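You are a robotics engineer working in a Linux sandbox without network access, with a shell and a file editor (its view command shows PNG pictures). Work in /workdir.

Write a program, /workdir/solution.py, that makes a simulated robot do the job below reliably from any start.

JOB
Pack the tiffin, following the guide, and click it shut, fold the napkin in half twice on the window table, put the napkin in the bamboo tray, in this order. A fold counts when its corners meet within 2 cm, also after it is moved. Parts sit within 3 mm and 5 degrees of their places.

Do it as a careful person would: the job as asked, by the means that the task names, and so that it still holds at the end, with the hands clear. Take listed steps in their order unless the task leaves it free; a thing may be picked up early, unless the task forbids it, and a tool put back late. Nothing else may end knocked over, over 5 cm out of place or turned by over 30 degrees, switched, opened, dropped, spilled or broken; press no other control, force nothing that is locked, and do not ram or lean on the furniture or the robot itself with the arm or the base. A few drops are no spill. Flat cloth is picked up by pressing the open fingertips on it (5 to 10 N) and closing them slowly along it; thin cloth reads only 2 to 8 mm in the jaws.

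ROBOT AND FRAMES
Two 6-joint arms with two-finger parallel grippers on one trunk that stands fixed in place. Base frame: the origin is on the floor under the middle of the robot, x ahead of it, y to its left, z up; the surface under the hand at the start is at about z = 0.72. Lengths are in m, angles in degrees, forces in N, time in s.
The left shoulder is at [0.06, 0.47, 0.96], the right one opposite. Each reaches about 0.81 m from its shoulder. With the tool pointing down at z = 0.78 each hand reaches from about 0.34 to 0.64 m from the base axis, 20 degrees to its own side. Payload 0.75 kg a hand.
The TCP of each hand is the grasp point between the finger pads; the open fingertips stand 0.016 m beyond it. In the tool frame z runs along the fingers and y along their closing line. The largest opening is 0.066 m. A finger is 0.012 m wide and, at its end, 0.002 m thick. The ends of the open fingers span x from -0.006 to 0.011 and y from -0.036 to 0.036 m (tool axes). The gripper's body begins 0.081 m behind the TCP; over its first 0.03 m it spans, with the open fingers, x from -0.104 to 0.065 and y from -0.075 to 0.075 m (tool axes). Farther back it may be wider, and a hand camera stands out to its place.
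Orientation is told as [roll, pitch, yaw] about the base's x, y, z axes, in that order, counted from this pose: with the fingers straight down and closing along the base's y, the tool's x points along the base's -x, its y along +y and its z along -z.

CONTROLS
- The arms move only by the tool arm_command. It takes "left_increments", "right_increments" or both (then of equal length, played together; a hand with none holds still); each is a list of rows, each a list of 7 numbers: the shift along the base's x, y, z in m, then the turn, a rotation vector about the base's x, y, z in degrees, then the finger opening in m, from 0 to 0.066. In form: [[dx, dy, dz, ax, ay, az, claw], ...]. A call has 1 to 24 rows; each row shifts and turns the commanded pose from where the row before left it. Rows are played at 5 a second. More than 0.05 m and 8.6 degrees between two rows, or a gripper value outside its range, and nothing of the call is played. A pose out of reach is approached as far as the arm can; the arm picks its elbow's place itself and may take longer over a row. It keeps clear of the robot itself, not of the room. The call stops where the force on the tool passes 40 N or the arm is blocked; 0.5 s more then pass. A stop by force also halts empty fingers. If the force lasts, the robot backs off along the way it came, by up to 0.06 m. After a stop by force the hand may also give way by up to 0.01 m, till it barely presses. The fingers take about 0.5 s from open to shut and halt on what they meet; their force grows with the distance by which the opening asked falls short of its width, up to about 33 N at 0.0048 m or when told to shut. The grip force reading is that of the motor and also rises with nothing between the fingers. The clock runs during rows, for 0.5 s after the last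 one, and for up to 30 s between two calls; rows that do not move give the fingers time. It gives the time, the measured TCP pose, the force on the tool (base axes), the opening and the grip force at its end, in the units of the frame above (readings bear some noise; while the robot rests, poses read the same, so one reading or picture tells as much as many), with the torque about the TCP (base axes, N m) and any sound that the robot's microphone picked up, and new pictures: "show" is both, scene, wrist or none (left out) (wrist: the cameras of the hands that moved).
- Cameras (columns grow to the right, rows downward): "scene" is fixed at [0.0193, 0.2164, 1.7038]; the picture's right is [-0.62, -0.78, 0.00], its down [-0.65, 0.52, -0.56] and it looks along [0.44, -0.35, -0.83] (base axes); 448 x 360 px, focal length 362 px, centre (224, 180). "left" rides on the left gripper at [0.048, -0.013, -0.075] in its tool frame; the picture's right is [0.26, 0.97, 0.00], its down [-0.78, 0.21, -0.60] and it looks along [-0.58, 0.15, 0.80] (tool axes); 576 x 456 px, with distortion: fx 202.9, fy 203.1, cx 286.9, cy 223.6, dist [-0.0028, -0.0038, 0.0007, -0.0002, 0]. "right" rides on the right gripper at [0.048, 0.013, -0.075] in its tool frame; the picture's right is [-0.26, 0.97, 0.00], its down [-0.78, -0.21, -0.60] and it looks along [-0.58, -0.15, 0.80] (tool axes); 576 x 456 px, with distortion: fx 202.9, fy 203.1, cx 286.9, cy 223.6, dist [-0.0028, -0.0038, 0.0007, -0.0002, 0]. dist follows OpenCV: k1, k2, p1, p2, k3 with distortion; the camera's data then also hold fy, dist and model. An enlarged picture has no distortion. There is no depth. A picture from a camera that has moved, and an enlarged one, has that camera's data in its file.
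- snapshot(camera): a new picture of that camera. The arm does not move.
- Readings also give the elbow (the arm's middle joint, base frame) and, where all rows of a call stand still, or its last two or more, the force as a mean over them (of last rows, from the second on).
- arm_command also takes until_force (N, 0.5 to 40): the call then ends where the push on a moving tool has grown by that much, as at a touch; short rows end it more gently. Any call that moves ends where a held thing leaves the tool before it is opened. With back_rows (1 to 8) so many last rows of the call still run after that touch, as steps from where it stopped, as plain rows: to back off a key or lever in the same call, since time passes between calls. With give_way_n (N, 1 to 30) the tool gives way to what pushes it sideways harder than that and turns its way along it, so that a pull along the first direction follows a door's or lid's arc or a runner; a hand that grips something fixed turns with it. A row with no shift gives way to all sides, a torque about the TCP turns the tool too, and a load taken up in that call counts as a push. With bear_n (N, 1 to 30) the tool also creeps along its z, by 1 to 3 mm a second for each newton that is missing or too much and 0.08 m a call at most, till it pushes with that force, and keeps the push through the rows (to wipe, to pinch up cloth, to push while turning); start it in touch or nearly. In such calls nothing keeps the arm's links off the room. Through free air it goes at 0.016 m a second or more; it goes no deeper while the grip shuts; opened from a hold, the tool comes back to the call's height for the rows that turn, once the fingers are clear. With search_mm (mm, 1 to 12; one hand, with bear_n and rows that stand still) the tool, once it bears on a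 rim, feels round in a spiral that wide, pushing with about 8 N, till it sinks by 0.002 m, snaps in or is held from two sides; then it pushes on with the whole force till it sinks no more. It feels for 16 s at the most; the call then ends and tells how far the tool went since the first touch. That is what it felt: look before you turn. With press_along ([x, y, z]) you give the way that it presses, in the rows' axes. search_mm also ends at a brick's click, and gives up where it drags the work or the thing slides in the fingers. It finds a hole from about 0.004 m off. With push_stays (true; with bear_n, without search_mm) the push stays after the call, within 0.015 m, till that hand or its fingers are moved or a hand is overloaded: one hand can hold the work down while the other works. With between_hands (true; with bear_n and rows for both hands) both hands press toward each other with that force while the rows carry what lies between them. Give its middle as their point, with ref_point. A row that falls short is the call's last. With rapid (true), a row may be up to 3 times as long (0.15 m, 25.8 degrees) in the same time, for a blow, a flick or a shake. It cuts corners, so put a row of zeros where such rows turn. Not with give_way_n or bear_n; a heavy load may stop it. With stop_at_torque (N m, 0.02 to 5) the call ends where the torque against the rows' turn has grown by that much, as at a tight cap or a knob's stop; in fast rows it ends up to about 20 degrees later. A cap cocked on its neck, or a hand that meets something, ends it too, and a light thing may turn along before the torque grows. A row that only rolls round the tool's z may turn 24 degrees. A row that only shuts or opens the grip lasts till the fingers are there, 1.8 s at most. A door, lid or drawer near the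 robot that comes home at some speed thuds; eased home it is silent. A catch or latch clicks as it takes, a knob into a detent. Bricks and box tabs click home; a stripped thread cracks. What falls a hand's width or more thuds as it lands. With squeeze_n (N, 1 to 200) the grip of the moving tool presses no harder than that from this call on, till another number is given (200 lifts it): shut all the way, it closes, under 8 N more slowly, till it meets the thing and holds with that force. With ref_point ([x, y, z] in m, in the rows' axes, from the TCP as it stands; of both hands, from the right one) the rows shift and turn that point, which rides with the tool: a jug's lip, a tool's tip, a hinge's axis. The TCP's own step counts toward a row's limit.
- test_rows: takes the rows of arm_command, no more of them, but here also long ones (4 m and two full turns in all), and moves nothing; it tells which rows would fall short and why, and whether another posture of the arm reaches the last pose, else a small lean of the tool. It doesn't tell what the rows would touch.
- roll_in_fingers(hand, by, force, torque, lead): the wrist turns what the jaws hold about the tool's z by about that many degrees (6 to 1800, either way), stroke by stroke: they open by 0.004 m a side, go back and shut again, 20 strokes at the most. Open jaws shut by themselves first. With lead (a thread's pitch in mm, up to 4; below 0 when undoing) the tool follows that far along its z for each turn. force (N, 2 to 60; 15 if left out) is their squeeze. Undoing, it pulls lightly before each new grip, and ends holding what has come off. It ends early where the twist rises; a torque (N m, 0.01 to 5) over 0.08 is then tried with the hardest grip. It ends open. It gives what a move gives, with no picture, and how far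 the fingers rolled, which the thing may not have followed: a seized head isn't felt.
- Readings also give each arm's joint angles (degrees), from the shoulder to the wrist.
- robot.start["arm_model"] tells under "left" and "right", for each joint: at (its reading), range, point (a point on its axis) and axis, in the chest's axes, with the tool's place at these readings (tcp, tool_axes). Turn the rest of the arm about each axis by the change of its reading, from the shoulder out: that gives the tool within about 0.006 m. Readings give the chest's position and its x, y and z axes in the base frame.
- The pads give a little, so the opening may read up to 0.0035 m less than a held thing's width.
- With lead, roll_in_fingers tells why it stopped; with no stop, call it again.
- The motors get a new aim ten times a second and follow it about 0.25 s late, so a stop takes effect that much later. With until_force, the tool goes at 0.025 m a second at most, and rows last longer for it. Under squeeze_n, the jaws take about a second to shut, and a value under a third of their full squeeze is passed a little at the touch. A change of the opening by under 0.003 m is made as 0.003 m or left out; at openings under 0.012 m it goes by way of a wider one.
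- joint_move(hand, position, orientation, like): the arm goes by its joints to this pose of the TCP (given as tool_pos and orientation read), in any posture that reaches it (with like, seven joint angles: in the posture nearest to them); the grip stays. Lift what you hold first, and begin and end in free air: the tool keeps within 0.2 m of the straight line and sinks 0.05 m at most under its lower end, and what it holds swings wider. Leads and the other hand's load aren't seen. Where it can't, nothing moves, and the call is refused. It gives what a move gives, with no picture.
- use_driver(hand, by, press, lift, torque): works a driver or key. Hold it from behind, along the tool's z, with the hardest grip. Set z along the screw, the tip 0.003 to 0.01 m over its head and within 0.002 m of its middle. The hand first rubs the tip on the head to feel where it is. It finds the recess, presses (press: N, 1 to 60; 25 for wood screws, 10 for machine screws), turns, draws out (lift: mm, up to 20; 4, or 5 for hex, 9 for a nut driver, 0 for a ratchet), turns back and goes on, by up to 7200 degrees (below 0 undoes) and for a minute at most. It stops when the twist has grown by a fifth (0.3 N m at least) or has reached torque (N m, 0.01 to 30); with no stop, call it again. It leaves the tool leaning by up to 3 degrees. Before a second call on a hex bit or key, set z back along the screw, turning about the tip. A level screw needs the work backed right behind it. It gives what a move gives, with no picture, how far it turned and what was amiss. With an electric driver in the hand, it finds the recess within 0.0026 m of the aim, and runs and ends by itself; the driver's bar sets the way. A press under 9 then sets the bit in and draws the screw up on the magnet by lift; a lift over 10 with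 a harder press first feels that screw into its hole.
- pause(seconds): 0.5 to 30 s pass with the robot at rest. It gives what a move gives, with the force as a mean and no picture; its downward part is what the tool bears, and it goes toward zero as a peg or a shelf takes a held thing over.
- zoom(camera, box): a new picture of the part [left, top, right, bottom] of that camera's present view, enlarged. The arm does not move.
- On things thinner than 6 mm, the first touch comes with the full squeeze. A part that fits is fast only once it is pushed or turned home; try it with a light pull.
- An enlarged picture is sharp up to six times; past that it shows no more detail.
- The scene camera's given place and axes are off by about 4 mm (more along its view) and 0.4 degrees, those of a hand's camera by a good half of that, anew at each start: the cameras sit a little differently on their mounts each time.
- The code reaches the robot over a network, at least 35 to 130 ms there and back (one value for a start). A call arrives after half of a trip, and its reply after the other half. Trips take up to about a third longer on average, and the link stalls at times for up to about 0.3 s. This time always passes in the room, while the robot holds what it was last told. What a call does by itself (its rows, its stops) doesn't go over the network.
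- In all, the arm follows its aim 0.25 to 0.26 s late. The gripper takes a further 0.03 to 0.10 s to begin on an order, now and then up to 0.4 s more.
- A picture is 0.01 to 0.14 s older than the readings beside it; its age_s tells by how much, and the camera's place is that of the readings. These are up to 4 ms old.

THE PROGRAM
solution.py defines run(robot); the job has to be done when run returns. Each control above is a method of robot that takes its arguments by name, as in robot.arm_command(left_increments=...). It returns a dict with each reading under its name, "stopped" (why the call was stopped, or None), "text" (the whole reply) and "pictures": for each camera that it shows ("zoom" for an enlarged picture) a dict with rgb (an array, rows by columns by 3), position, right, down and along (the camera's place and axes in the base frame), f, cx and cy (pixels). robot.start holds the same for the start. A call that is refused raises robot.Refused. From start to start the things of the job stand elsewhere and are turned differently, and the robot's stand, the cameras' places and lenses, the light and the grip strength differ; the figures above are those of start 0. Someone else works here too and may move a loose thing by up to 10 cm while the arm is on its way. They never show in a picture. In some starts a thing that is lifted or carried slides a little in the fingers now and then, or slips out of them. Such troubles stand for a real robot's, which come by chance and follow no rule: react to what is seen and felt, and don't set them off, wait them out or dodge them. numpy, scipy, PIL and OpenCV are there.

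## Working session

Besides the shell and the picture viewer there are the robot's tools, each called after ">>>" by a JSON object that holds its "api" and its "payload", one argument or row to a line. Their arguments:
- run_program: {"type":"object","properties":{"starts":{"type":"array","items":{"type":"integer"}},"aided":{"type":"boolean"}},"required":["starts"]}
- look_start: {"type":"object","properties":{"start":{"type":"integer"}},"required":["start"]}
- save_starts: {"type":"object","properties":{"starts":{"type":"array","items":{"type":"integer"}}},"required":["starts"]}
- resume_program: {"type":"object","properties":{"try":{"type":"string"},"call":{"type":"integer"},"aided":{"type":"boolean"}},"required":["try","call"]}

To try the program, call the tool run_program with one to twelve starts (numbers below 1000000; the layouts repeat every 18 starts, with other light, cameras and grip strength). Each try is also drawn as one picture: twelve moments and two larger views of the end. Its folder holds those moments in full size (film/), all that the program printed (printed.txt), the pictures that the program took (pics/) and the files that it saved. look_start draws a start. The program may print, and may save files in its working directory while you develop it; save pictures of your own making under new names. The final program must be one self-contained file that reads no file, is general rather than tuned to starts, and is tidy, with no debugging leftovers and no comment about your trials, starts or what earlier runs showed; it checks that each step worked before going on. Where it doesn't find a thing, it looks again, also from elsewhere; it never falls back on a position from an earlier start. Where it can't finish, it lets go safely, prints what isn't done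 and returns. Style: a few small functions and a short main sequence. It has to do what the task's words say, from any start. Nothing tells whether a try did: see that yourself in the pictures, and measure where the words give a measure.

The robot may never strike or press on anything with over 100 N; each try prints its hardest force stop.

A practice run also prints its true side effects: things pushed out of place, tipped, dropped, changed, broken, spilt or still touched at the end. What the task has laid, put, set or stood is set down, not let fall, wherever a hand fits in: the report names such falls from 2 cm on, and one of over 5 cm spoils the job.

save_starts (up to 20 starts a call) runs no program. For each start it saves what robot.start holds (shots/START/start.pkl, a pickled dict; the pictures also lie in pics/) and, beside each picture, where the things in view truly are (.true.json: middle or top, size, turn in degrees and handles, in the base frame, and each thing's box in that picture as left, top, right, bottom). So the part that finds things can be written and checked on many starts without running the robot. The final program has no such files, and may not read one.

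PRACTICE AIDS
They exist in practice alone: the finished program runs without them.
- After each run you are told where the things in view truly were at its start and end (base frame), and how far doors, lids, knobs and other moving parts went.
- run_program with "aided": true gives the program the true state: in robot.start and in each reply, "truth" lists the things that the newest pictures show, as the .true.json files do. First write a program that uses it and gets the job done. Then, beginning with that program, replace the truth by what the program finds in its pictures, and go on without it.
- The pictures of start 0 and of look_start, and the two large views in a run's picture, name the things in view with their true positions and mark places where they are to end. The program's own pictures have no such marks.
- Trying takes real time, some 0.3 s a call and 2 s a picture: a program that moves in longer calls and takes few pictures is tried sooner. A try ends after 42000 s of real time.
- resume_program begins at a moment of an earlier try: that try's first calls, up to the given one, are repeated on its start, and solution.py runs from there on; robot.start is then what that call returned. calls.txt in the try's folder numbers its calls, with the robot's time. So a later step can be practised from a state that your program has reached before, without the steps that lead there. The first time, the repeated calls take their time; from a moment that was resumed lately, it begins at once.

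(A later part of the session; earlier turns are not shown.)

View /workdir/v/a.png

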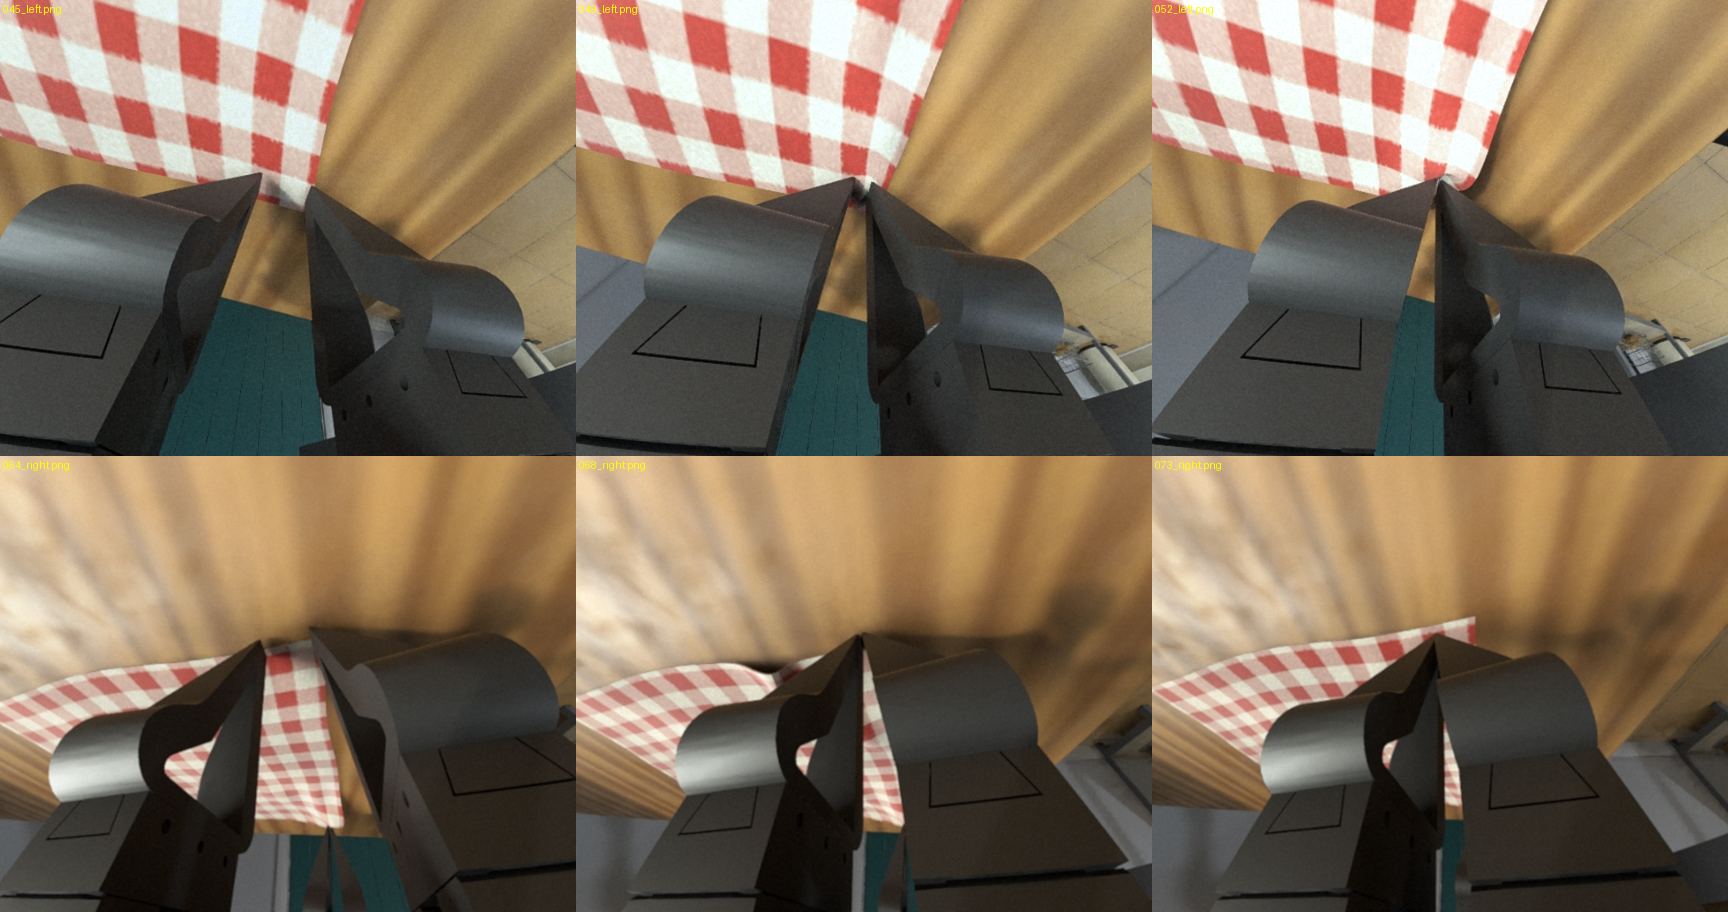

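>>> {"api": "resume_program", "payload": {
  "try": "012_start14",
  "call": 29,
  "aided": true
}}

```text
start 14: the program ran to its end; ended at 118 s after 51 calls; force stops 0; side effects: none; picture: runs/015_start14/film.png
truly, at the start (base frame, m): yellow rice tin middle [0.58, -0.415, 0.752], turned -90.0 degrees; roti roll middle [0.344, -0.415, 0.739], turned 0.0 degrees; roti roll middle [0.401, -0.389, 0.739], turned -39.0 degrees; roti roll middle [0.464, -0.415, 0.739], turned 0.0 degrees; laddoo sweet middle [0.551, -0.205, 0.747], turned -90.0 degrees; laddoo sweet middle [0.551, -0.28, 0.747], turned -90.0 degrees; laddoo sweet middle [0.622, -0.187, 0.747], turned -172.0 degrees; laddoo sweet middle [0.607, -0.252, 0.747], turned 122.0 degrees; red tiffin tin middle [0.385, -0.552, 0.752], turned -90.0 degrees; green tiffin tin middle [0.47, -0.678, 0.755], turned -90.0 degrees; tiffin lid middle [0.57, -0.565, 0.744], turned -90.0 degrees; napkin middle [0.516, 0.141, 0.72], its own corners [[0.357, 0.246, 0.721], [0.407, -0.009, 0.721], [0.666, 0.039, 0.721], [0.615, 0.294, 0.722]], 100% lying open; tray top [0.417, -0.242, 0.733], turned -90.0 degrees; blue board middle [0.485, -0.44, 0.724], turned -90.0 degrees; bamboo tray middle [0.417, -0.242, 0.739], turned -90.0 degrees
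truly, at the end (base frame, m): yellow rice tin middle [0.58, -0.415, 0.752], turned -90.0 degrees; roti roll middle [0.344, -0.415, 0.739], turned 0.0 degrees; roti roll middle [0.401, -0.389, 0.739], turned -39.0 degrees; roti roll middle [0.464, -0.415, 0.739], turned 0.0 degrees; laddoo sweet middle [0.551, -0.205, 0.747], turned -90.0 degrees; laddoo sweet middle [0.551, -0.28, 0.747], turned -90.0 degrees; laddoo sweet middle [0.622, -0.187, 0.747], turned -172.0 degrees; laddoo sweet middle [0.607, -0.252, 0.747], turned 122.0 degrees; red tiffin tin middle [0.385, -0.552, 0.752], turned -90.0 degrees; green tiffin tin middle [0.47, -0.678, 0.755], turned -90.0 degrees; tiffin lid middle [0.57, -0.565, 0.744], turned -90.0 degrees; napkin middle [0.402, 0.011, 0.722], its own corners [[0.52, 0.075, 0.722], [0.269, 0.057, 0.726], [0.274, 0.066, 0.721], [0.533, 0.077, 0.721]], 52% lying open; tray top [0.417, -0.242, 0.733], turned -90.0 degrees; bamboo tray middle [0.417, -0.242, 0.739], turned -90.0 degrees
   nap  [[357, 246, 721], [407, -9, 721], [666, 39, 721], [615, 294, 722]] 0.722 1.0
press pos [370.7 245.1 737.1] tilt [-0.1 -0.2] F [-3.6  2.7 17. ] w 0.0232 gf 0.0 None []
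shut pos [372.5 245.6 737.1] tilt [ 0.1 -0.3] F [-0.7 -0.2 10.1] w 0.0016 gf 33.3 None []
   nap  [[375, 252, 720], [397, -3, 721], [656, 46, 721], [600, 300, 722]] 0.728 1.0
   nap  [[375, 252, 734], [394, -1, 721], [653, 45, 721], [600, 300, 722]] 0.74 1.0
up pos [372.1 246.2 750.8] tilt [-0.2  0.1] F [-0.4 -0.2 -7.4] w 0.0016 gf 33.2 None []
press pos [405.5  14.2 743.1] tilt [1.5 2.1] F [-10.2 -13.8  11.7] w 0.024 gf 0.0 None []
shut pos [406.8  14.  743.5] tilt [1.8 2.1] F [ 0.   0.1 10. ] w 0.0012 gf 11.8 None []
   nap  [[378, 250, 738], [402, 8, 730], [641, 26, 721], [602, 283, 722]] 0.744 0.98
   nap  [[378, 250, 738], [403, 7, 744], [640, 26, 721], [603, 284, 722]] 0.744 0.99
up pos [407.6  12.8 757.1] tilt [1.1 1.6] F [10.2 13.5 -5.7] w 0.0012 gf 11.5 None []
   nap pinched [[378, 250, 738], [403, 7, 744], [640, 26, 721], [603, 284, 722]] 0.744 0.99
     L [372.08 246.17 750.75] 0.0016 R [407.55  12.82 757.06] 0.0012 None
0.23603379407161837
   nap hang [[407, 221, 974], [397, -11, 980], [427, -9, 722], [432, 245, 745]] 0.98 0.15
     L [403.13 214.2  988.89] 0.0016 R [402.49  -8.79 992.32] 0.0012 None
   nap turned [[516, 87, 977], [260, 101, 985], [272, 102, 729], [529, 79, 744]] 0.985 0.09
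     L [503.84  92.84 992.25] 0.0016 R [270.22  96.2  999.78] 0.0012 None
   nap lay [[512, -10, 878], [255, 2, 875], [282, 97, 721], [538, 57, 721]] 0.881 0.43
     L [498.11  -0.77 891.54] 0.0016 R [266.36   0.63 888.86] 0.0012 None
   nap laid [[513, -85, 828], [255, -71, 830], [281, 90, 721], [539, 59, 721]] 0.83 0.7
     L [498.56 -71.76 838.65] 0.0016 R [265.82 -70.7  841.69] 0.0012 None
   nap over [[541, 1, 789], [282, 15, 789], [284, 66, 721], [543, 72, 721]] 0.793 0.54
     L [527.09  10.94 803.8 ] 0.0016 R [292.24  15.11 802.32] 0.0012 None
   nap down [[545, 55, 727], [285, 53, 731], [286, 68, 721], [542, 78, 721]] 0.738 0.53
     L [530.02  62.49 743.16] 0.0016 R [294.57  54.42 745.39] 0.0012 None
   nap open [[521, 74, 722], [273, 57, 726], [275, 65, 721], [533, 77, 721]] 0.735 0.52
     L [538.9   73.46 742.44] 0.02 R [283.55  59.77 745.38] 0.0196 None
   nap done [[520, 75, 722], [269, 57, 726], [274, 66, 721], [533, 77, 721]] 0.735 0.52
     L [537.93  80.64 836.71] 0.02 R [286.    68.71 837.23] 0.0196 None
```

```bash
cd /workdir; python3 mont.py 3 560 runs/015_start14/pics/*zoom.png; cp v/a.png v/b.png;  python3 mont.py 4 440 $(ls runs/015_start14/pics/*t.png | tail -9)
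```

```text
(no output)
```

View /workdir/v/b.png

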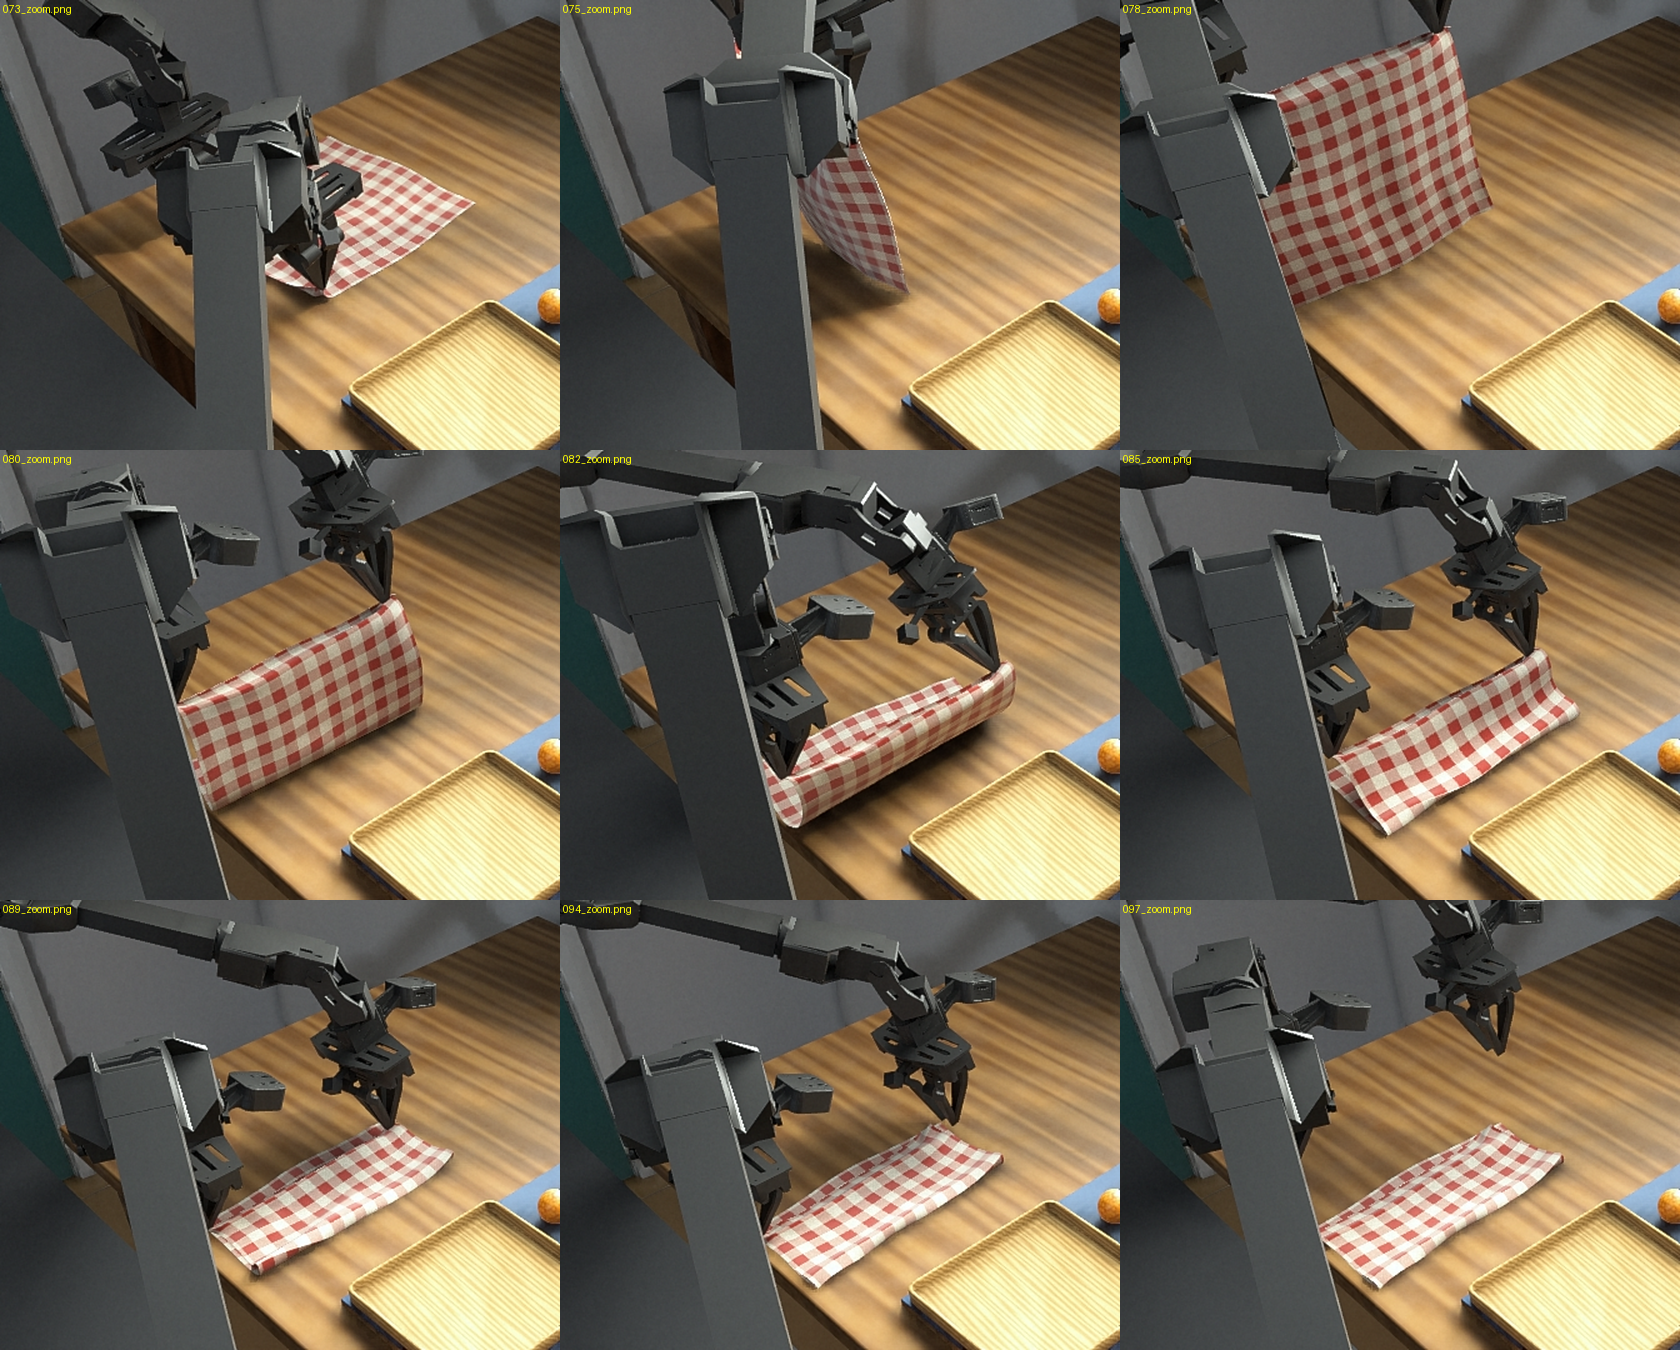

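View /workdir/v/a.png

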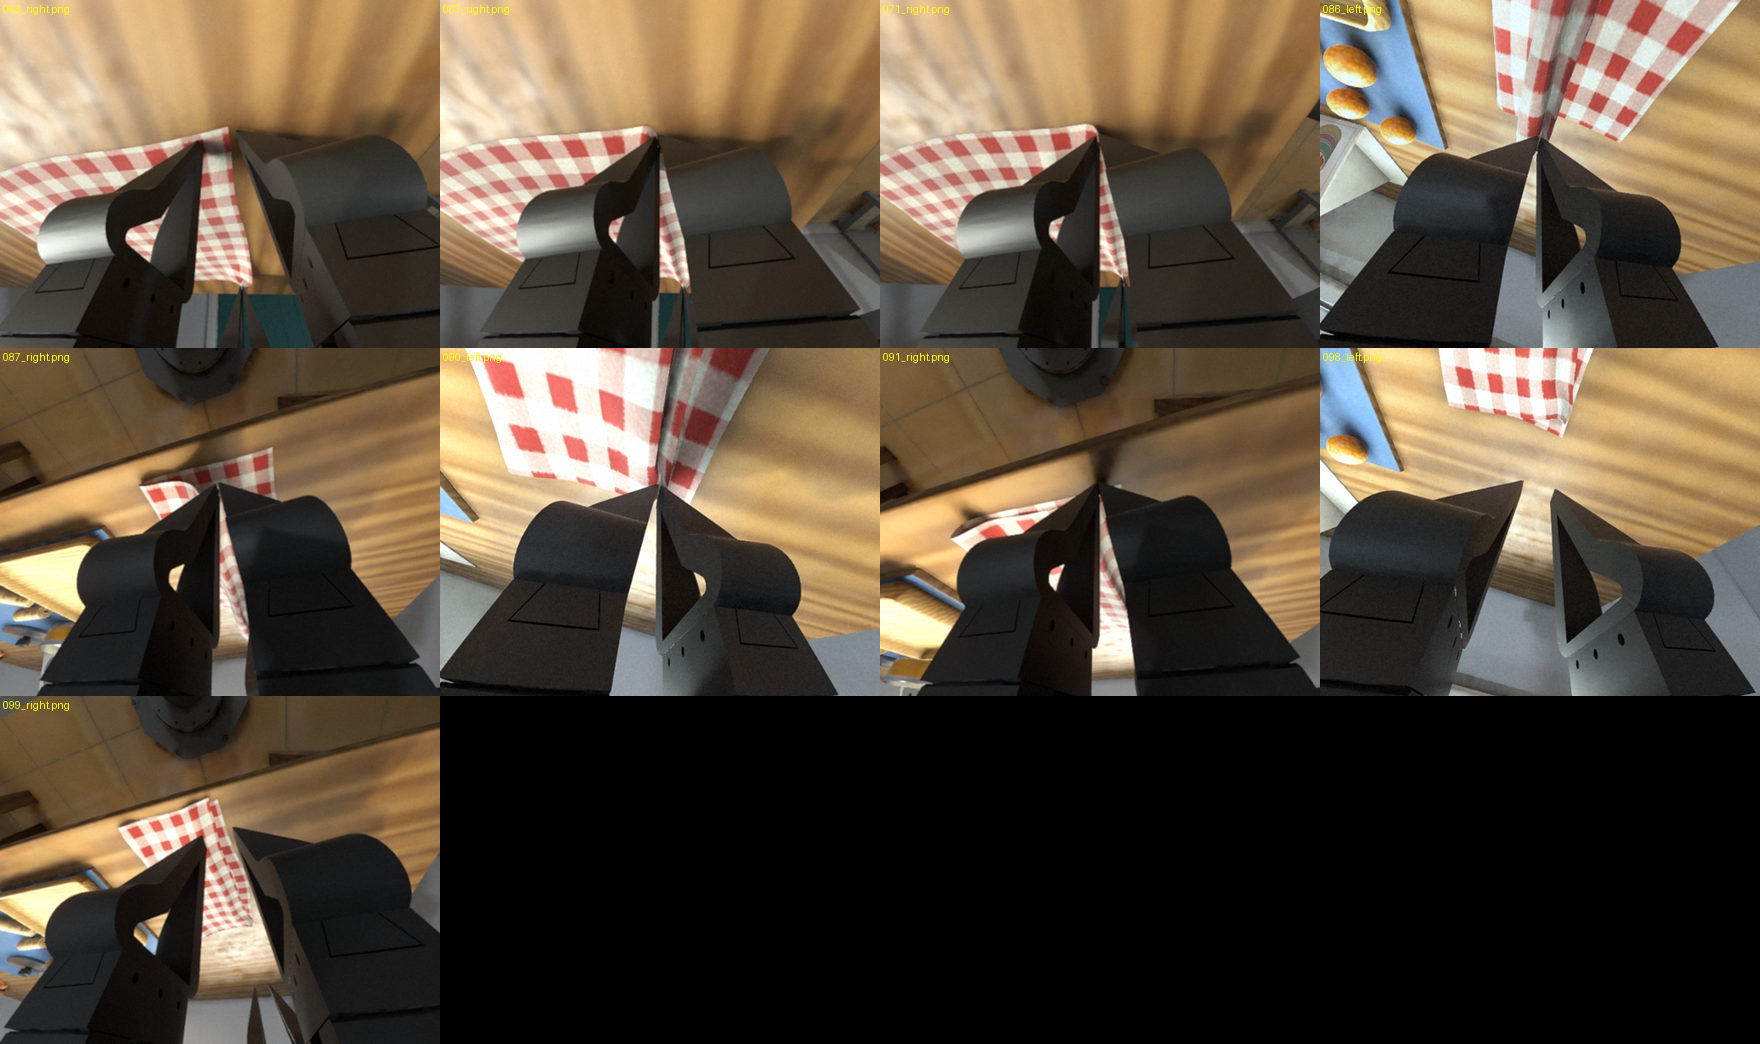

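```bash
cd /workdir; cp runs/015_start14/state.pkl data/s15.pkl; tail -2 runs/015_start14/calls.txt
cat > t4.py <<'E'
def pinch(d,A,corner,u,v,rot,w=0.024,out=0.001,inset=0.008):
    g=at(corner+u*(w/2+out)+v*inset,TABLE_Z)-rot[:,2]*TIP-rot[:,0]*0.004
    A.opening=w; A.move(g+[0,0,.05],rot); A.move(g+[0,0,.014],rot,step=.015,within=.0015); d.look(A)
    A.send([[0]*6+[w]]*7,bear_n=7); d.st('press',A)
    A.opening=0; A.send([[0]*6+[x] for x in np.r_[np.linspace(w,0,7)[1:],0,0,0,0]],bear_n=7); d.st('shut',A); d.look(A); nap(d); z=A.pos[2]
    A.move(A.pos+[0,0,.012],rot,within=.003); d.look(A); nap(d); d.st('up',A); return z
def run(robot):
    d=Dev(robot,'/workdir/data/s15.pkl'); L,R=d.L,d.R; L.opening=R.opening=.02
    def P(x,y,z): return np.array([x,y,z])
    def shot(tag): d.scene(P(.4,.0,.78),.22); nap(d,tag); print('     L',L.pos*1e3,L.width,'R',R.pos*1e3,R.width,L.reply['stopped'],R.reply['stopped'])
    rl,rr=hand_pose(D(90),D(20),D(-90)),hand_pose(D(-90),D(20),D(90)); X,Y=P(1,0,0),P(0,1,0)
    try:
        R.move(P(.3,-.15,.86),rr); L.move(P(.3,.12,.86),rl); d.look(L); d.look(R)
        c=corners(d); near=sorted(range(4),key=lambda i:c[i][0])[:2]; k=P(c[near,0].max(),c[near,1].min(),0)
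        zl=pinch(d,L,k,X,-Y,rl,w=.028); c=corners(d)
        zr=pinch(d,R,k+[-.008,-.115,0],X,Y,rr,w=.028); shot('pinched')
        s=(L.pos-R.pos)/2; s[2]=0; s[0]=0; s[1]-=.001; print(s)
        def go(*ms,step=.02): together({L:[(m+s,rl) for m in ms],R:[(m-s,rr) for m in ms]},step)
        go(P(.31,0,.84),P(.34,0,.93),P(.32,0,.995)); shot('hang')
        go(P(.30,0,.995),P(.33,0,.96),P(.38,0,.90)); shot('lay')
        go(P(.45,0,.84)); shot('laid')
        c=corners(d); far=[i for i in range(4) if i not in near]; e=c[far].mean(0); e[1]-=.008+s[1]
        go(at(e+[.12,0,0],.84),at(e+[.06,0,0],.80)); shot('over'); d.look(L); d.look(R)
        c=corners(d); e=c[far].mean(0); e[1]-=.008+s[1]
        go(at(e+[.008,0,0],.748),step=.012); go(at(e+[.008,0,0],.748)); shot('down'); d.look(L); d.look(R)
        L.grip(.02,rows=3); R.grip(.02,rows=3); shot('open')
        together({L:[(L.pos+[0,.02,.1],L.rot)],R:[(R.pos+[0,-.02,.1],R.rot)]}); shot('done'); d.look(L); d.look(R)
    finally: d.save()
E
cat t_common.py t4.py > t.py; ./build.sh t.py; python3 dry.py 14 data/s15.pkl 2>&1 | grep -v nap | tail -8
```

```text
79 117.3 s snapshot
80 117.5 s snapshot
    go(at(e+[.12,0,0],.84),at(e+[.06,0,0],.80)); shot('over'); d.look(L); d.look(R)
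    ~~^^^^^^^^^^^^^^^^^^^^^^^^^^^^^^^^^^^^^^^^^
  File "solution.py", line 593, in go
    def go(*ms,step=.02): together({L:[(m+s,rl) for m in ms],R:[(m-s,rr) for m in ms]},step)
                          ~~~~~~~~^^^^^^^^^^^^^^^^^^^^^^^^^^^^^^^^^^^^^^^^^^^^^^^^^^^^^^^^^^
  File "solution.py", line 219, in together
    raise Trouble("the two arms cannot reach their way")
<run_path>.Trouble: the two arms cannot reach their way
```

>>> {"api": "resume_program", "payload": {
  "try": "015_start14",
  "call": 80,
  "aided": true
}}

```text
start 14: the program ran to its end; ended at 178 s after 55 calls; force stops 1, the hardest at 51 N; side effects: none; picture: runs/016_start14/film.png
truly, at the start (base frame, m): yellow rice tin middle [0.58, -0.415, 0.752], turned -90.0 degrees; roti roll middle [0.344, -0.415, 0.739], turned 0.0 degrees; roti roll middle [0.401, -0.389, 0.739], turned -39.0 degrees; roti roll middle [0.464, -0.415, 0.739], turned 0.0 degrees; laddoo sweet middle [0.551, -0.205, 0.747], turned -90.0 degrees; laddoo sweet middle [0.551, -0.28, 0.747], turned -90.0 degrees; laddoo sweet middle [0.622, -0.187, 0.747], turned -172.0 degrees; laddoo sweet middle [0.607, -0.252, 0.747], turned 122.0 degrees; red tiffin tin middle [0.385, -0.552, 0.752], turned -90.0 degrees; green tiffin tin middle [0.47, -0.678, 0.755], turned -90.0 degrees; tiffin lid middle [0.57, -0.565, 0.744], turned -90.0 degrees; napkin middle [0.516, 0.141, 0.72], its own corners [[0.357, 0.246, 0.721], [0.407, -0.009, 0.721], [0.666, 0.039, 0.721], [0.615, 0.294, 0.722]], 100% lying open; tray top [0.417, -0.242, 0.733], turned -90.0 degrees; blue board middle [0.485, -0.44, 0.724], turned -90.0 degrees; bamboo tray middle [0.417, -0.242, 0.739], turned -90.0 degrees
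truly, at the end (base frame, m): yellow rice tin middle [0.58, -0.415, 0.752], turned -90.0 degrees; roti roll middle [0.344, -0.415, 0.739], turned 0.0 degrees; roti roll middle [0.401, -0.389, 0.739], turned -39.0 degrees; roti roll middle [0.464, -0.415, 0.739], turned 0.0 degrees; laddoo sweet middle [0.551, -0.205, 0.747], turned -90.0 degrees; laddoo sweet middle [0.551, -0.28, 0.747], turned -90.0 degrees; laddoo sweet middle [0.622, -0.187, 0.747], turned -172.0 degrees; laddoo sweet middle [0.607, -0.252, 0.747], turned 122.0 degrees; red tiffin tin middle [0.385, -0.552, 0.752], turned -90.0 degrees; green tiffin tin middle [0.47, -0.678, 0.755], turned -90.0 degrees; tiffin lid middle [0.57, -0.565, 0.744], turned -90.0 degrees; napkin middle [0.357, -0.099, 0.738], its own corners [[0.345, -0.044, 0.721], [0.375, -0.051, 0.726], [0.422, -0.069, 0.734], [0.317, -0.058, 0.721]], 24% lying open; tray top [0.417, -0.241, 0.733], turned -90.0 degrees; bamboo tray middle [0.417, -0.241, 0.739], turned -90.0 degrees; blue board middle [0.485, -0.44, 0.724], turned -90.0 degrees
9.4] F [-3.8  8.4 12.2] w 0.028 gf 0.1 None []
shut pos [291.6  54.  737.3] tilt [  0.4 -19.6] F [-4.1  6.  10.9] w 0.0 gf 26.1 None []
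   nap  [[508, 80, 722], [262, 50, 729], [267, 58, 721], [522, 81, 721]] 0.735 0.53
   nap  [[509, 80, 722], [259, 50, 726], [265, 60, 721], [522, 81, 721]] 0.735 0.53
up pos [290.1  54.3 747.9] tilt [ -0.3 -19.4] F [ 3.4 -4.8 -6.2] w 0.0 gf 25.8 None []
press pos [283.4 -52.7 742.4] tilt [ 0. 20.] F [-3.3 -5.4 10.1] w 0.0272 gf 0.0 None []
shut pos [283.5 -47.5 744.7] tilt [ 0.6 20.8] F [-0.3  0.6 11. ] w 0.0032 gf 33.2 None []
   nap  [[506, 74, 722], [257, 47, 727], [263, 61, 721], [520, 73, 721]] 0.736 0.51
   nap  [[498, 61, 721], [249, 26, 726], [255, 49, 721], [512, 59, 721]] 0.747 0.49
up pos [282.6 -48.2 755.1] tilt [-0.2 19.4] F [ 0.1 -0.7 -6.9] w 0.0016 gf 33.0 None []
   nap pinched [[498, 61, 721], [249, 26, 726], [255, 49, 721], [512, 59, 721]] 0.747 0.49
     L [290.14  54.34 747.89] 0.0 R [282.61 -48.16 755.08] 0.0016 None None
[0.   0.05 0.  ]
   nap hang [[336, -13, 721], [290, 38, 904], [294, 37, 888], [308, -34, 721]] 0.984 0.14
     L [322.41  43.29 991.11] 0.0 R [321.15 -44.1  991.77] 0.0016 None None
   nap lay [[324, -42, 723], [368, 38, 826], [386, 4, 789], [299, -53, 721]] 0.9 0.18
     L [380.57  51.76 906.08] 0.0 R [379.92 -52.37 907.8 ] 0.0016 None None
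   nap laid [[324, -41, 721], [468, 10, 743], [409, 7, 727], [301, -53, 721]] 0.833 0.28
     L [450.78  51.21 839.68] 0.0 R [450.22 -49.87 840.02] 0.0016 None None
   nap over [[346, -44, 721], [385, -58, 731], [432, -79, 735], [317, -58, 721]] 0.796 0.23
     L [368.93 -54.18 793.37] 0.0 R [ 369.21 -153.02  801.78] 0.0016 None None
   nap down [[346, -42, 721], [381, -61, 730], [420, -74, 749], [317, -58, 721]] 0.764 0.22
     L [337.2  -56.68 747.31] 0.0 R [ 351.85 -153.6   769.39] 0.0016 stopped in row 2 (right hand): the force on the tool passed its limit at 51 N (the readings are from after the stop); the commanded pose is now the measured one stopped in row 2 (right hand): the force on the tool passed its limit at 51 N (the readings are from after the stop); the commanded pose is now the measured one
   nap open [[345, -44, 721], [378, -51, 724], [423, -69, 736], [317, -58, 721]] 0.763 0.24
     L [337.22 -56.97 747.63] 0.02 R [ 351.35 -154.06  769.38] 0.0196 None None
   nap done [[345, -44, 721], [375, -51, 726], [422, -69, 734], [317, -58, 721]] 0.764 0.24
     L [335.56 -41.3  850.86] 0.02 R [ 360.35 -171.1   875.14] 0.0196 None None
```

```bash
cd /workdir; python3 mont.py 3 560 runs/016_start14/pics/*zoom.png
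```

```text
(no output)
```

```bash
cd /workdir; head -3 runs/016_start14/printed.txt; python3 mont.py 4 480 $(ls runs/016_start14/pics/*t.png | head -10 | tail -8)
```

```text
press pos [290.4  56.9 737.5] tilt [ -0.  -19.4] F [-3.8  8.4 12.2] w 0.028 gf 0.1 None []
shut pos [291.6  54.  737.3] tilt [  0.4 -19.6] F [-4.1  6.  10.9] w 0.0 gf 26.1 None []
   nap  [[508, 80, 722], [262, 50, 729], [267, 58, 721], [522, 81, 721]] 0.735 0.53
```

View /workdir/v/a.png

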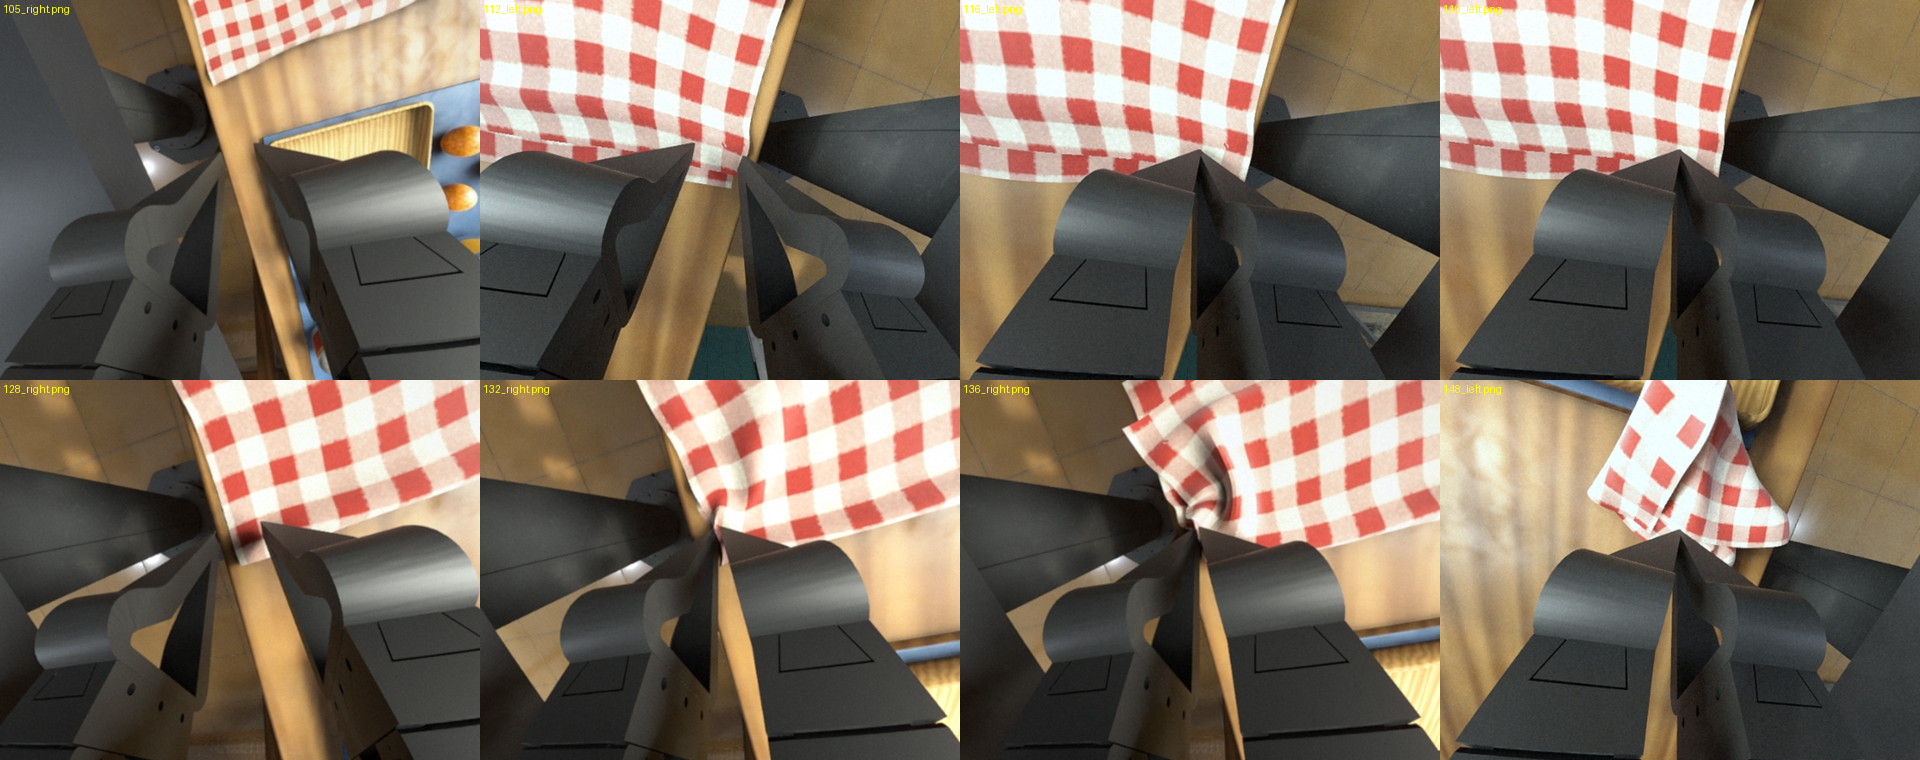

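```bash
cd /workdir
cat > t_nap.py <<'E'
def P(x,y,z): return np.array([x,y,z],float)
X,Y=P(1,0,0),P(0,1,0)
def pinch(d,A,corner,u,v,yaw,w=0.03,out=0.005,inset=0.012,slide=0.0,force=7):
    g,rot=A.reaching(at(corner+u*(w/2+out)+v*inset,TABLE_Z+TIP),yaw); g=g+UP*TIP*(-1)-rot[:,2]*TIP-rot[:,0]*0.004
    A.opening=w; A.move(g+[0,0,.05],rot); A.move(g+[0,0,.014],rot,step=.015,within=.0015); d.look(A,'pinch')
    A.send([[0]*6+[w]]*7,bear_n=force); p0=A.pos
    A.opening=0; A.send([[*(u*slide*w/12),0,0,0,x] for x in np.linspace(w,0,7)[1:]]+[[0]*7]*4,bear_n=force); p1=A.pos; w1=A.width
    A.move(A.pos+[0,0,.012],rot,within=.004); d.look(A,'pinched'); print('pinch',A.side,'press',(p0*1e3).round(),'shut',(p1*1e3).round(),w1,'up',(A.pos*1e3).round(),A.width,A.reply[A.side+'_grip_force']); nap(d)
    if A.width<.0005: raise Trouble('missed')
    return p1[2]
def shot(d,tag,pic=True):
    if pic: d.scene(P(.4,.0,.78),.22)
    nap(d,tag); print('     L',(d.L.pos*1e3).round(),d.L.width,'R',(d.R.pos*1e3).round(),d.R.width,d.L.reply['stopped'] or d.R.reply['stopped'] or '')
def release(d,w=.03):
    L,R=d.L,d.R; L.opening=R.opening=w
    r=d.robot.arm_command(**{A.side+'_increments':[[0]*6+[x] for x in np.linspace(0,w,5)[1:]] for A in(L,R)}); L.read(r); R.read(r)
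def fold1(d):
    L,R=d.L,d.R; x0=d.board[0]-.22+.035+.13
    c=corners(d); nap(d); near=sorted(range(4),key=lambda i:c[i][0])[:2]; l,r=sorted(near,key=lambda i:-c[i][1])
    v=unit(at(c[r]-c[l],0)); u=np.cross(UP,v); yaw=bearing(u)+np.pi/2
    zl=pinch(d,L,c[l],u,v,yaw); R.move(*R.reaching(at(c[r]+[0,-.03,0],.86),yaw)); zr=pinch(d,R,corners(d)[r],u,-v,yaw)
    W=gap(L.pos,R.pos)-.003; m=(L.pos+R.pos)/2; print('W',W)
    def go(*ms,step=.02):
        together({A:[A.reaching(m+k*heading(a+np.pi/2)*W/2,a+np.pi/2) for m,a in ms] for A,k in((L,1),(R,-1))},step)
    go((at(m+u*.02,.82),bearing(u)),(P(x0+.02,.1,1.0),0),*[(P(x0,.12,1.0),D(a)) for a in (-30,-60,-90)]); shot(d,'turned')
    a=D(-90); go((P(x0,.075,.97),a),(P(x0,.01,.90),a),(P(x0,-.06,.84),a)); shot(d,'laid')
    c=corners(d); far=[i for i in range(4) if i not in near]; e=c[far].mean(0)
    go((at(e+[0,-.12,0],.84),a),(at(e+[0,-.06,0],.80),a)); d.look(L,'over'); d.look(R,'over'); shot(d,'over',0)
    c=corners(d); fl,fr=sorted(far,key=lambda i:-c[i][0]); e=c[far].mean(0); a=bearing(c[fl]-c[fr])-np.pi/2
    go((at(e+[0,-.008,0],.748),a),step=.012); go((at(e+[0,-.008,0],.746),a)); d.look(L,'down'); d.look(R,'down'); shot(d,'down',0)
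    release(d); together({A:[(A.pos+[0,.01,.1],A.rot)] for A in(L,R)}); d.look(L,'done'); d.look(R,'done'); shot(d,'fold1')
def fold2(d):
    L,R=d.L,d.R; x0=d.board[0]-.22+.035; y0=.02
    rl,rr=hand_pose(D(90),D(18),D(-90)),hand_pose(D(-90),D(18),D(90))
    c=corners(d); near=sorted(range(4),key=lambda i:c[i][0])[:2]; far=[i for i in range(4) if i not in near]; k=P(c[near,0].max(),c[near,1].min(),0)
    u=unit(at(c[far].mean(0)-c[near].mean(0),0)); v=np.cross(UP,u); a=bearing(u)
    R.move(at(k+[.03,-.22,0],.88),rr); L.move(at(k+[.02,0,0],.85),hand_pose(D(90))); d.look(L,'half')
    zl=pinch(d,L,k,u,-v,a+D(90)); tip=L.pos+L.rot[:,2]*TIP; r=hand_pose(a+D(90),D(30),a-D(90)); L.move(tip-r[:,2]*TIP,r)
    c=corners(d); k=P(c[near,0].max()-.015,c[near,1].mean()-.122,0)
    zr=pinch(d,R,k,u,v,a-D(90)); shot(d,'pinched')
    s=Y*(gap(L.pos+L.rot[:,2]*TIP,R.pos+R.rot[:,2]*TIP)/2-.001); print(s)
    def go(*ms,step=.02): together({L:[(m+s-rl[:,2]*TIP,rl) for m in ms],R:[(m-s-rr[:,2]*TIP,rr) for m in ms]},step)
    go(P(x0+.04,y0,.82),P(x0+.07,y0,.91),P(x0+.05,y0,.98),P(x0+.0,y0,.98)); shot(d,'hang')
    go(P(x0+.045,y0,.95),P(x0+.11,y0,.885),P(x0+.18,y0,.825)); shot(d,'laid')
    c=corners(d); e=c[far].mean(0); e[1]-=.012+s[1]
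    if gap(e,P(x0,y0,0))>.06: raise Trouble('astray')
    go(at(e+[.12,0,0],.825),at(e+[.06,0,0],.785)); d.look(L,'over2'); d.look(R,'over2'); shot(d,'over',0)
    c=corners(d); e=c[far].mean(0); e[1]-=.012+s[1]
    go(at(e+[.008,0,0],.735),step=.012); go(at(e+[.008,0,0],.733)); d.look(L,'down2'); d.look(R,'down2'); shot(d,'down',0)
    release(d); together({L:[(L.pos+[0,.03,.1],L.rot)],R:[(R.pos+[0,-.03,.1],R.rot)]}); d.look(L,'done2'); d.look(R,'done2'); shot(d,'fold2')
E
cat > t4.py <<'E'
def run(robot):
    d=Dev(robot); L,R=d.L,d.R
    try:
        L.move(P(.35,.2,.95),hand_pose(0)); d.calib(); R.move(P(.3,-.3,.98),hand_pose(0)); calibL(d)
        fold1(d); fold2(d)
    finally: d.save()
E
cat t_common.py t_nap.py t4.py > t.py; ./build.sh t.py
```

```text
(no output)
```

>>> {"api": "run_program", "payload": {
  "starts": [0],
  "aided": true
}}

```text
start 0: the program crashed; ended at 162 s after 100 calls; force stops 0; side effects: tf napkin is still touched; picture: runs/017_start0/film.png
truly, at the start (base frame, m): yellow rice tin middle [0.53, -0.465, 0.752], turned -90.0 degrees; roti roll middle [0.294, -0.465, 0.739], turned 0.0 degrees; roti roll middle [0.437, -0.562, 0.739], turned -176.0 degrees; roti roll middle [0.414, -0.465, 0.739], turned 0.0 degrees; laddoo sweet middle [0.496, -0.31, 0.747], turned 172.0 degrees; laddoo sweet middle [0.563, -0.206, 0.747], turned -82.0 degrees; laddoo sweet middle [0.587, -0.339, 0.747], turned 156.0 degrees; red tiffin tin middle [0.335, -0.602, 0.752], turned -90.0 degrees; green tiffin tin middle [0.42, -0.728, 0.755], turned -90.0 degrees; tiffin lid middle [0.52, -0.615, 0.744], turned -90.0 degrees; napkin middle [0.421, 0.065, 0.72], its own corners [[0.334, 0.235, 0.721], [0.253, -0.012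, 0.721], [0.502, -0.097, 0.721], [0.582, 0.15, 0.722]], 100% lying open; window table top [0.605, -0.45, 0.72], turned -90.0 degrees; tray top [0.367, -0.292, 0.733], turned -90.0 degrees; blue board middle [0.435, -0.49, 0.724], turned -90.0 degrees; bamboo tray middle [0.367, -0.292, 0.739], turned -90.0 degrees
truly, at the end (base frame, m): yellow rice tin middle [0.53, -0.465, 0.752], turned -90.0 degrees; roti roll middle [0.294, -0.465, 0.739], turned 0.0 degrees; roti roll middle [0.414, -0.465, 0.739], turned 0.0 degrees; laddoo sweet middle [0.501, -0.255, 0.747], turned -90.0 degrees; laddoo sweet middle [0.496, -0.31, 0.747], turned 172.0 degrees; laddoo sweet middle [0.563, -0.206, 0.747], turned -82.0 degrees; red tiffin tin middle [0.335, -0.602, 0.752], turned -90.0 degrees; green tiffin tin middle [0.42, -0.728, 0.755], turned -90.0 degrees; tiffin lid middle [0.52, -0.615, 0.744], turned -90.0 degrees; napkin middle [0.393, 0.001, 0.757], its own corners [[0.306, 0.071, 0.725], [0.409, 0.082, 0.822], [0.35, -0.008, 0.742], [0.278, -0.038, 0.723]], 31% lying open; window table top [0.605, -0.45, 0.72], turned -90.0 degrees; tray top [0.367, -0.292, 0.733], turned -90.0 degrees; bamboo tray middle [0.367, -0.292, 0.739], turned -90.0 degrees
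 721], [582, 150, 722]] 0.722 1.0
pinch left press [352. 218. 738.] shut [355. 215. 738.] 0.0018 up [355. 217. 749.] 0.0014 32.7
   nap  [[357, 226, 733], [251, -8, 721], [502, -88, 721], [566, 164, 722]] 0.739 0.97
pinch right press [277.   4. 738.] shut [281.  10. 738.] 0.0014 up [280.   8. 746.] 0.0014 32.8
   nap  [[360, 224, 737], [267, -7, 722], [477, -99, 721], [566, 145, 722]] 0.744 0.93
W 0.21869008286789857
   nap turned [[504, 121, 982], [253, 144, 979], [243, 147, 759], [497, 114, 761]] 0.988 0.14
     L [488. 116. 995.] 0.0014 R [ 268.  129. 1001.] 0.0014 
   nap laid [[497, -54, 822], [249, -55, 810], [249, 92, 721], [508, 67, 721]] 0.825 0.66
     L [484. -57. 829.] 0.0014 R [266. -63. 833.] 0.0014 
   nap over [[501, 22, 795], [249, 22, 771], [249, 88, 721], [508, 70, 721]] 0.795 0.55
     L [491.  16. 801.] 0.0014 R [267.  16. 796.] 0.0014 
   nap down [[497, 72, 735], [248, 89, 721], [249, 101, 721], [506, 67, 721]] 0.737 0.49
     L [486.  67. 741.] 0.0014 R [265.  77. 738.] 0.0014 
   nap fold1 [[500, 81, 725], [247, 95, 721], [248, 101, 721], [505, 67, 722]] 0.734 0.51
     L [487.  83. 824.] 0.0299 R [262.  91. 837.] 0.0302 
pinch left press [268.  83. 739.] shut [271.  81. 739.] 0.0018 up [269.  83. 748.] 0.0018 33.0
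   nap  [[488, 102, 722], [256, 90, 736], [248, 98, 721], [505, 67, 722]] 0.745 0.5
pinch right press [260. -22. 737.] shut [261. -20. 737.] 0.0014 up [261. -21. 748.] 0.0011 33.5
   nap  [[476, 93, 722], [253, 85, 730], [241, 106, 721], [494, 50, 721]] 0.754 0.49
   nap pinched [[476, 93, 722], [253, 85, 730], [241, 106, 721], [494, 50, 721]] 0.754 0.48
     L [267.  91. 745.] 0.0018 R [261. -21. 748.] 0.0011 
[0.   0.05 0.  ]
   nap hang [[273, 81, 766], [234, 75, 982], [221, -24, 863], [257, -27, 737]] 0.996 0.15
     L [248.  71. 994.] 0.0018 R [249. -30. 995.] 0.0011 
   nap laid [[306, 71, 725], [409, 82, 822], [350, -8, 742], [278, -38, 723]] 0.835 0.31
     L [423.  79. 837.] 0.0018 R [428. -40. 839.] 0.0011 
Traceback (most recent call last):
  File "solution.py", line 630, in run
    fold1(d); fold2(d)
              ~~~~~^^^
  File "solution.py", line 621, in fold2
    if gap(e,P(x0,y0,0))>.06: raise Trouble('astray')
                              ^^^^^^^^^^^^^^^^^^^^^^^
<run_path>.Trouble: astray
```

```bash
cd /workdir; head -12 runs/017_start0/printed.txt; python3 mont.py 4 440 runs/017_start0/pics/*zoom.png
```

```text
calib [-1.16 -0.02 -0.38  2.51  1.68  1.32] [-2.91  0.13  2.65 -2.83  0.41 -0.25] 264 0.28791685583912807
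calibL [ 0.22 -1.03  2.14 -1.42 -1.55  1.79] [ 3.5   0.86 -1.08  0.79  1.85  0.18] 165 0.2967326579284268
   nap  [[334, 235, 721], [253, -12, 721], [502, -97, 721], [582, 150, 722]] 0.722 1.0
pinch left press [352. 218. 738.] shut [355. 215. 738.] 0.0018 up [355. 217. 749.] 0.0014 32.7
   nap  [[357, 226, 733], [251, -8, 721], [502, -88, 721], [566, 164, 722]] 0.739 0.97
pinch right press [277.   4. 738.] shut [281.  10. 738.] 0.0014 up [280.   8. 746.] 0.0014 32.8
   nap  [[360, 224, 737], [267, -7, 722], [477, -99, 721], [566, 145, 722]] 0.744 0.93
W 0.21869008286789857
   nap turned [[504, 121, 982], [253, 144, 979], [243, 147, 759], [497, 114, 761]] 0.988 0.14
     L [488. 116. 995.] 0.0014 R [ 268.  129. 1001.] 0.0014 
   nap laid [[497, -54, 822], [249, -55, 810], [249, 92, 721], [508, 67, 721]] 0.825 0.66
     L [484. -57. 829.] 0.0014 R [266. -63. 833.] 0.0014 
```

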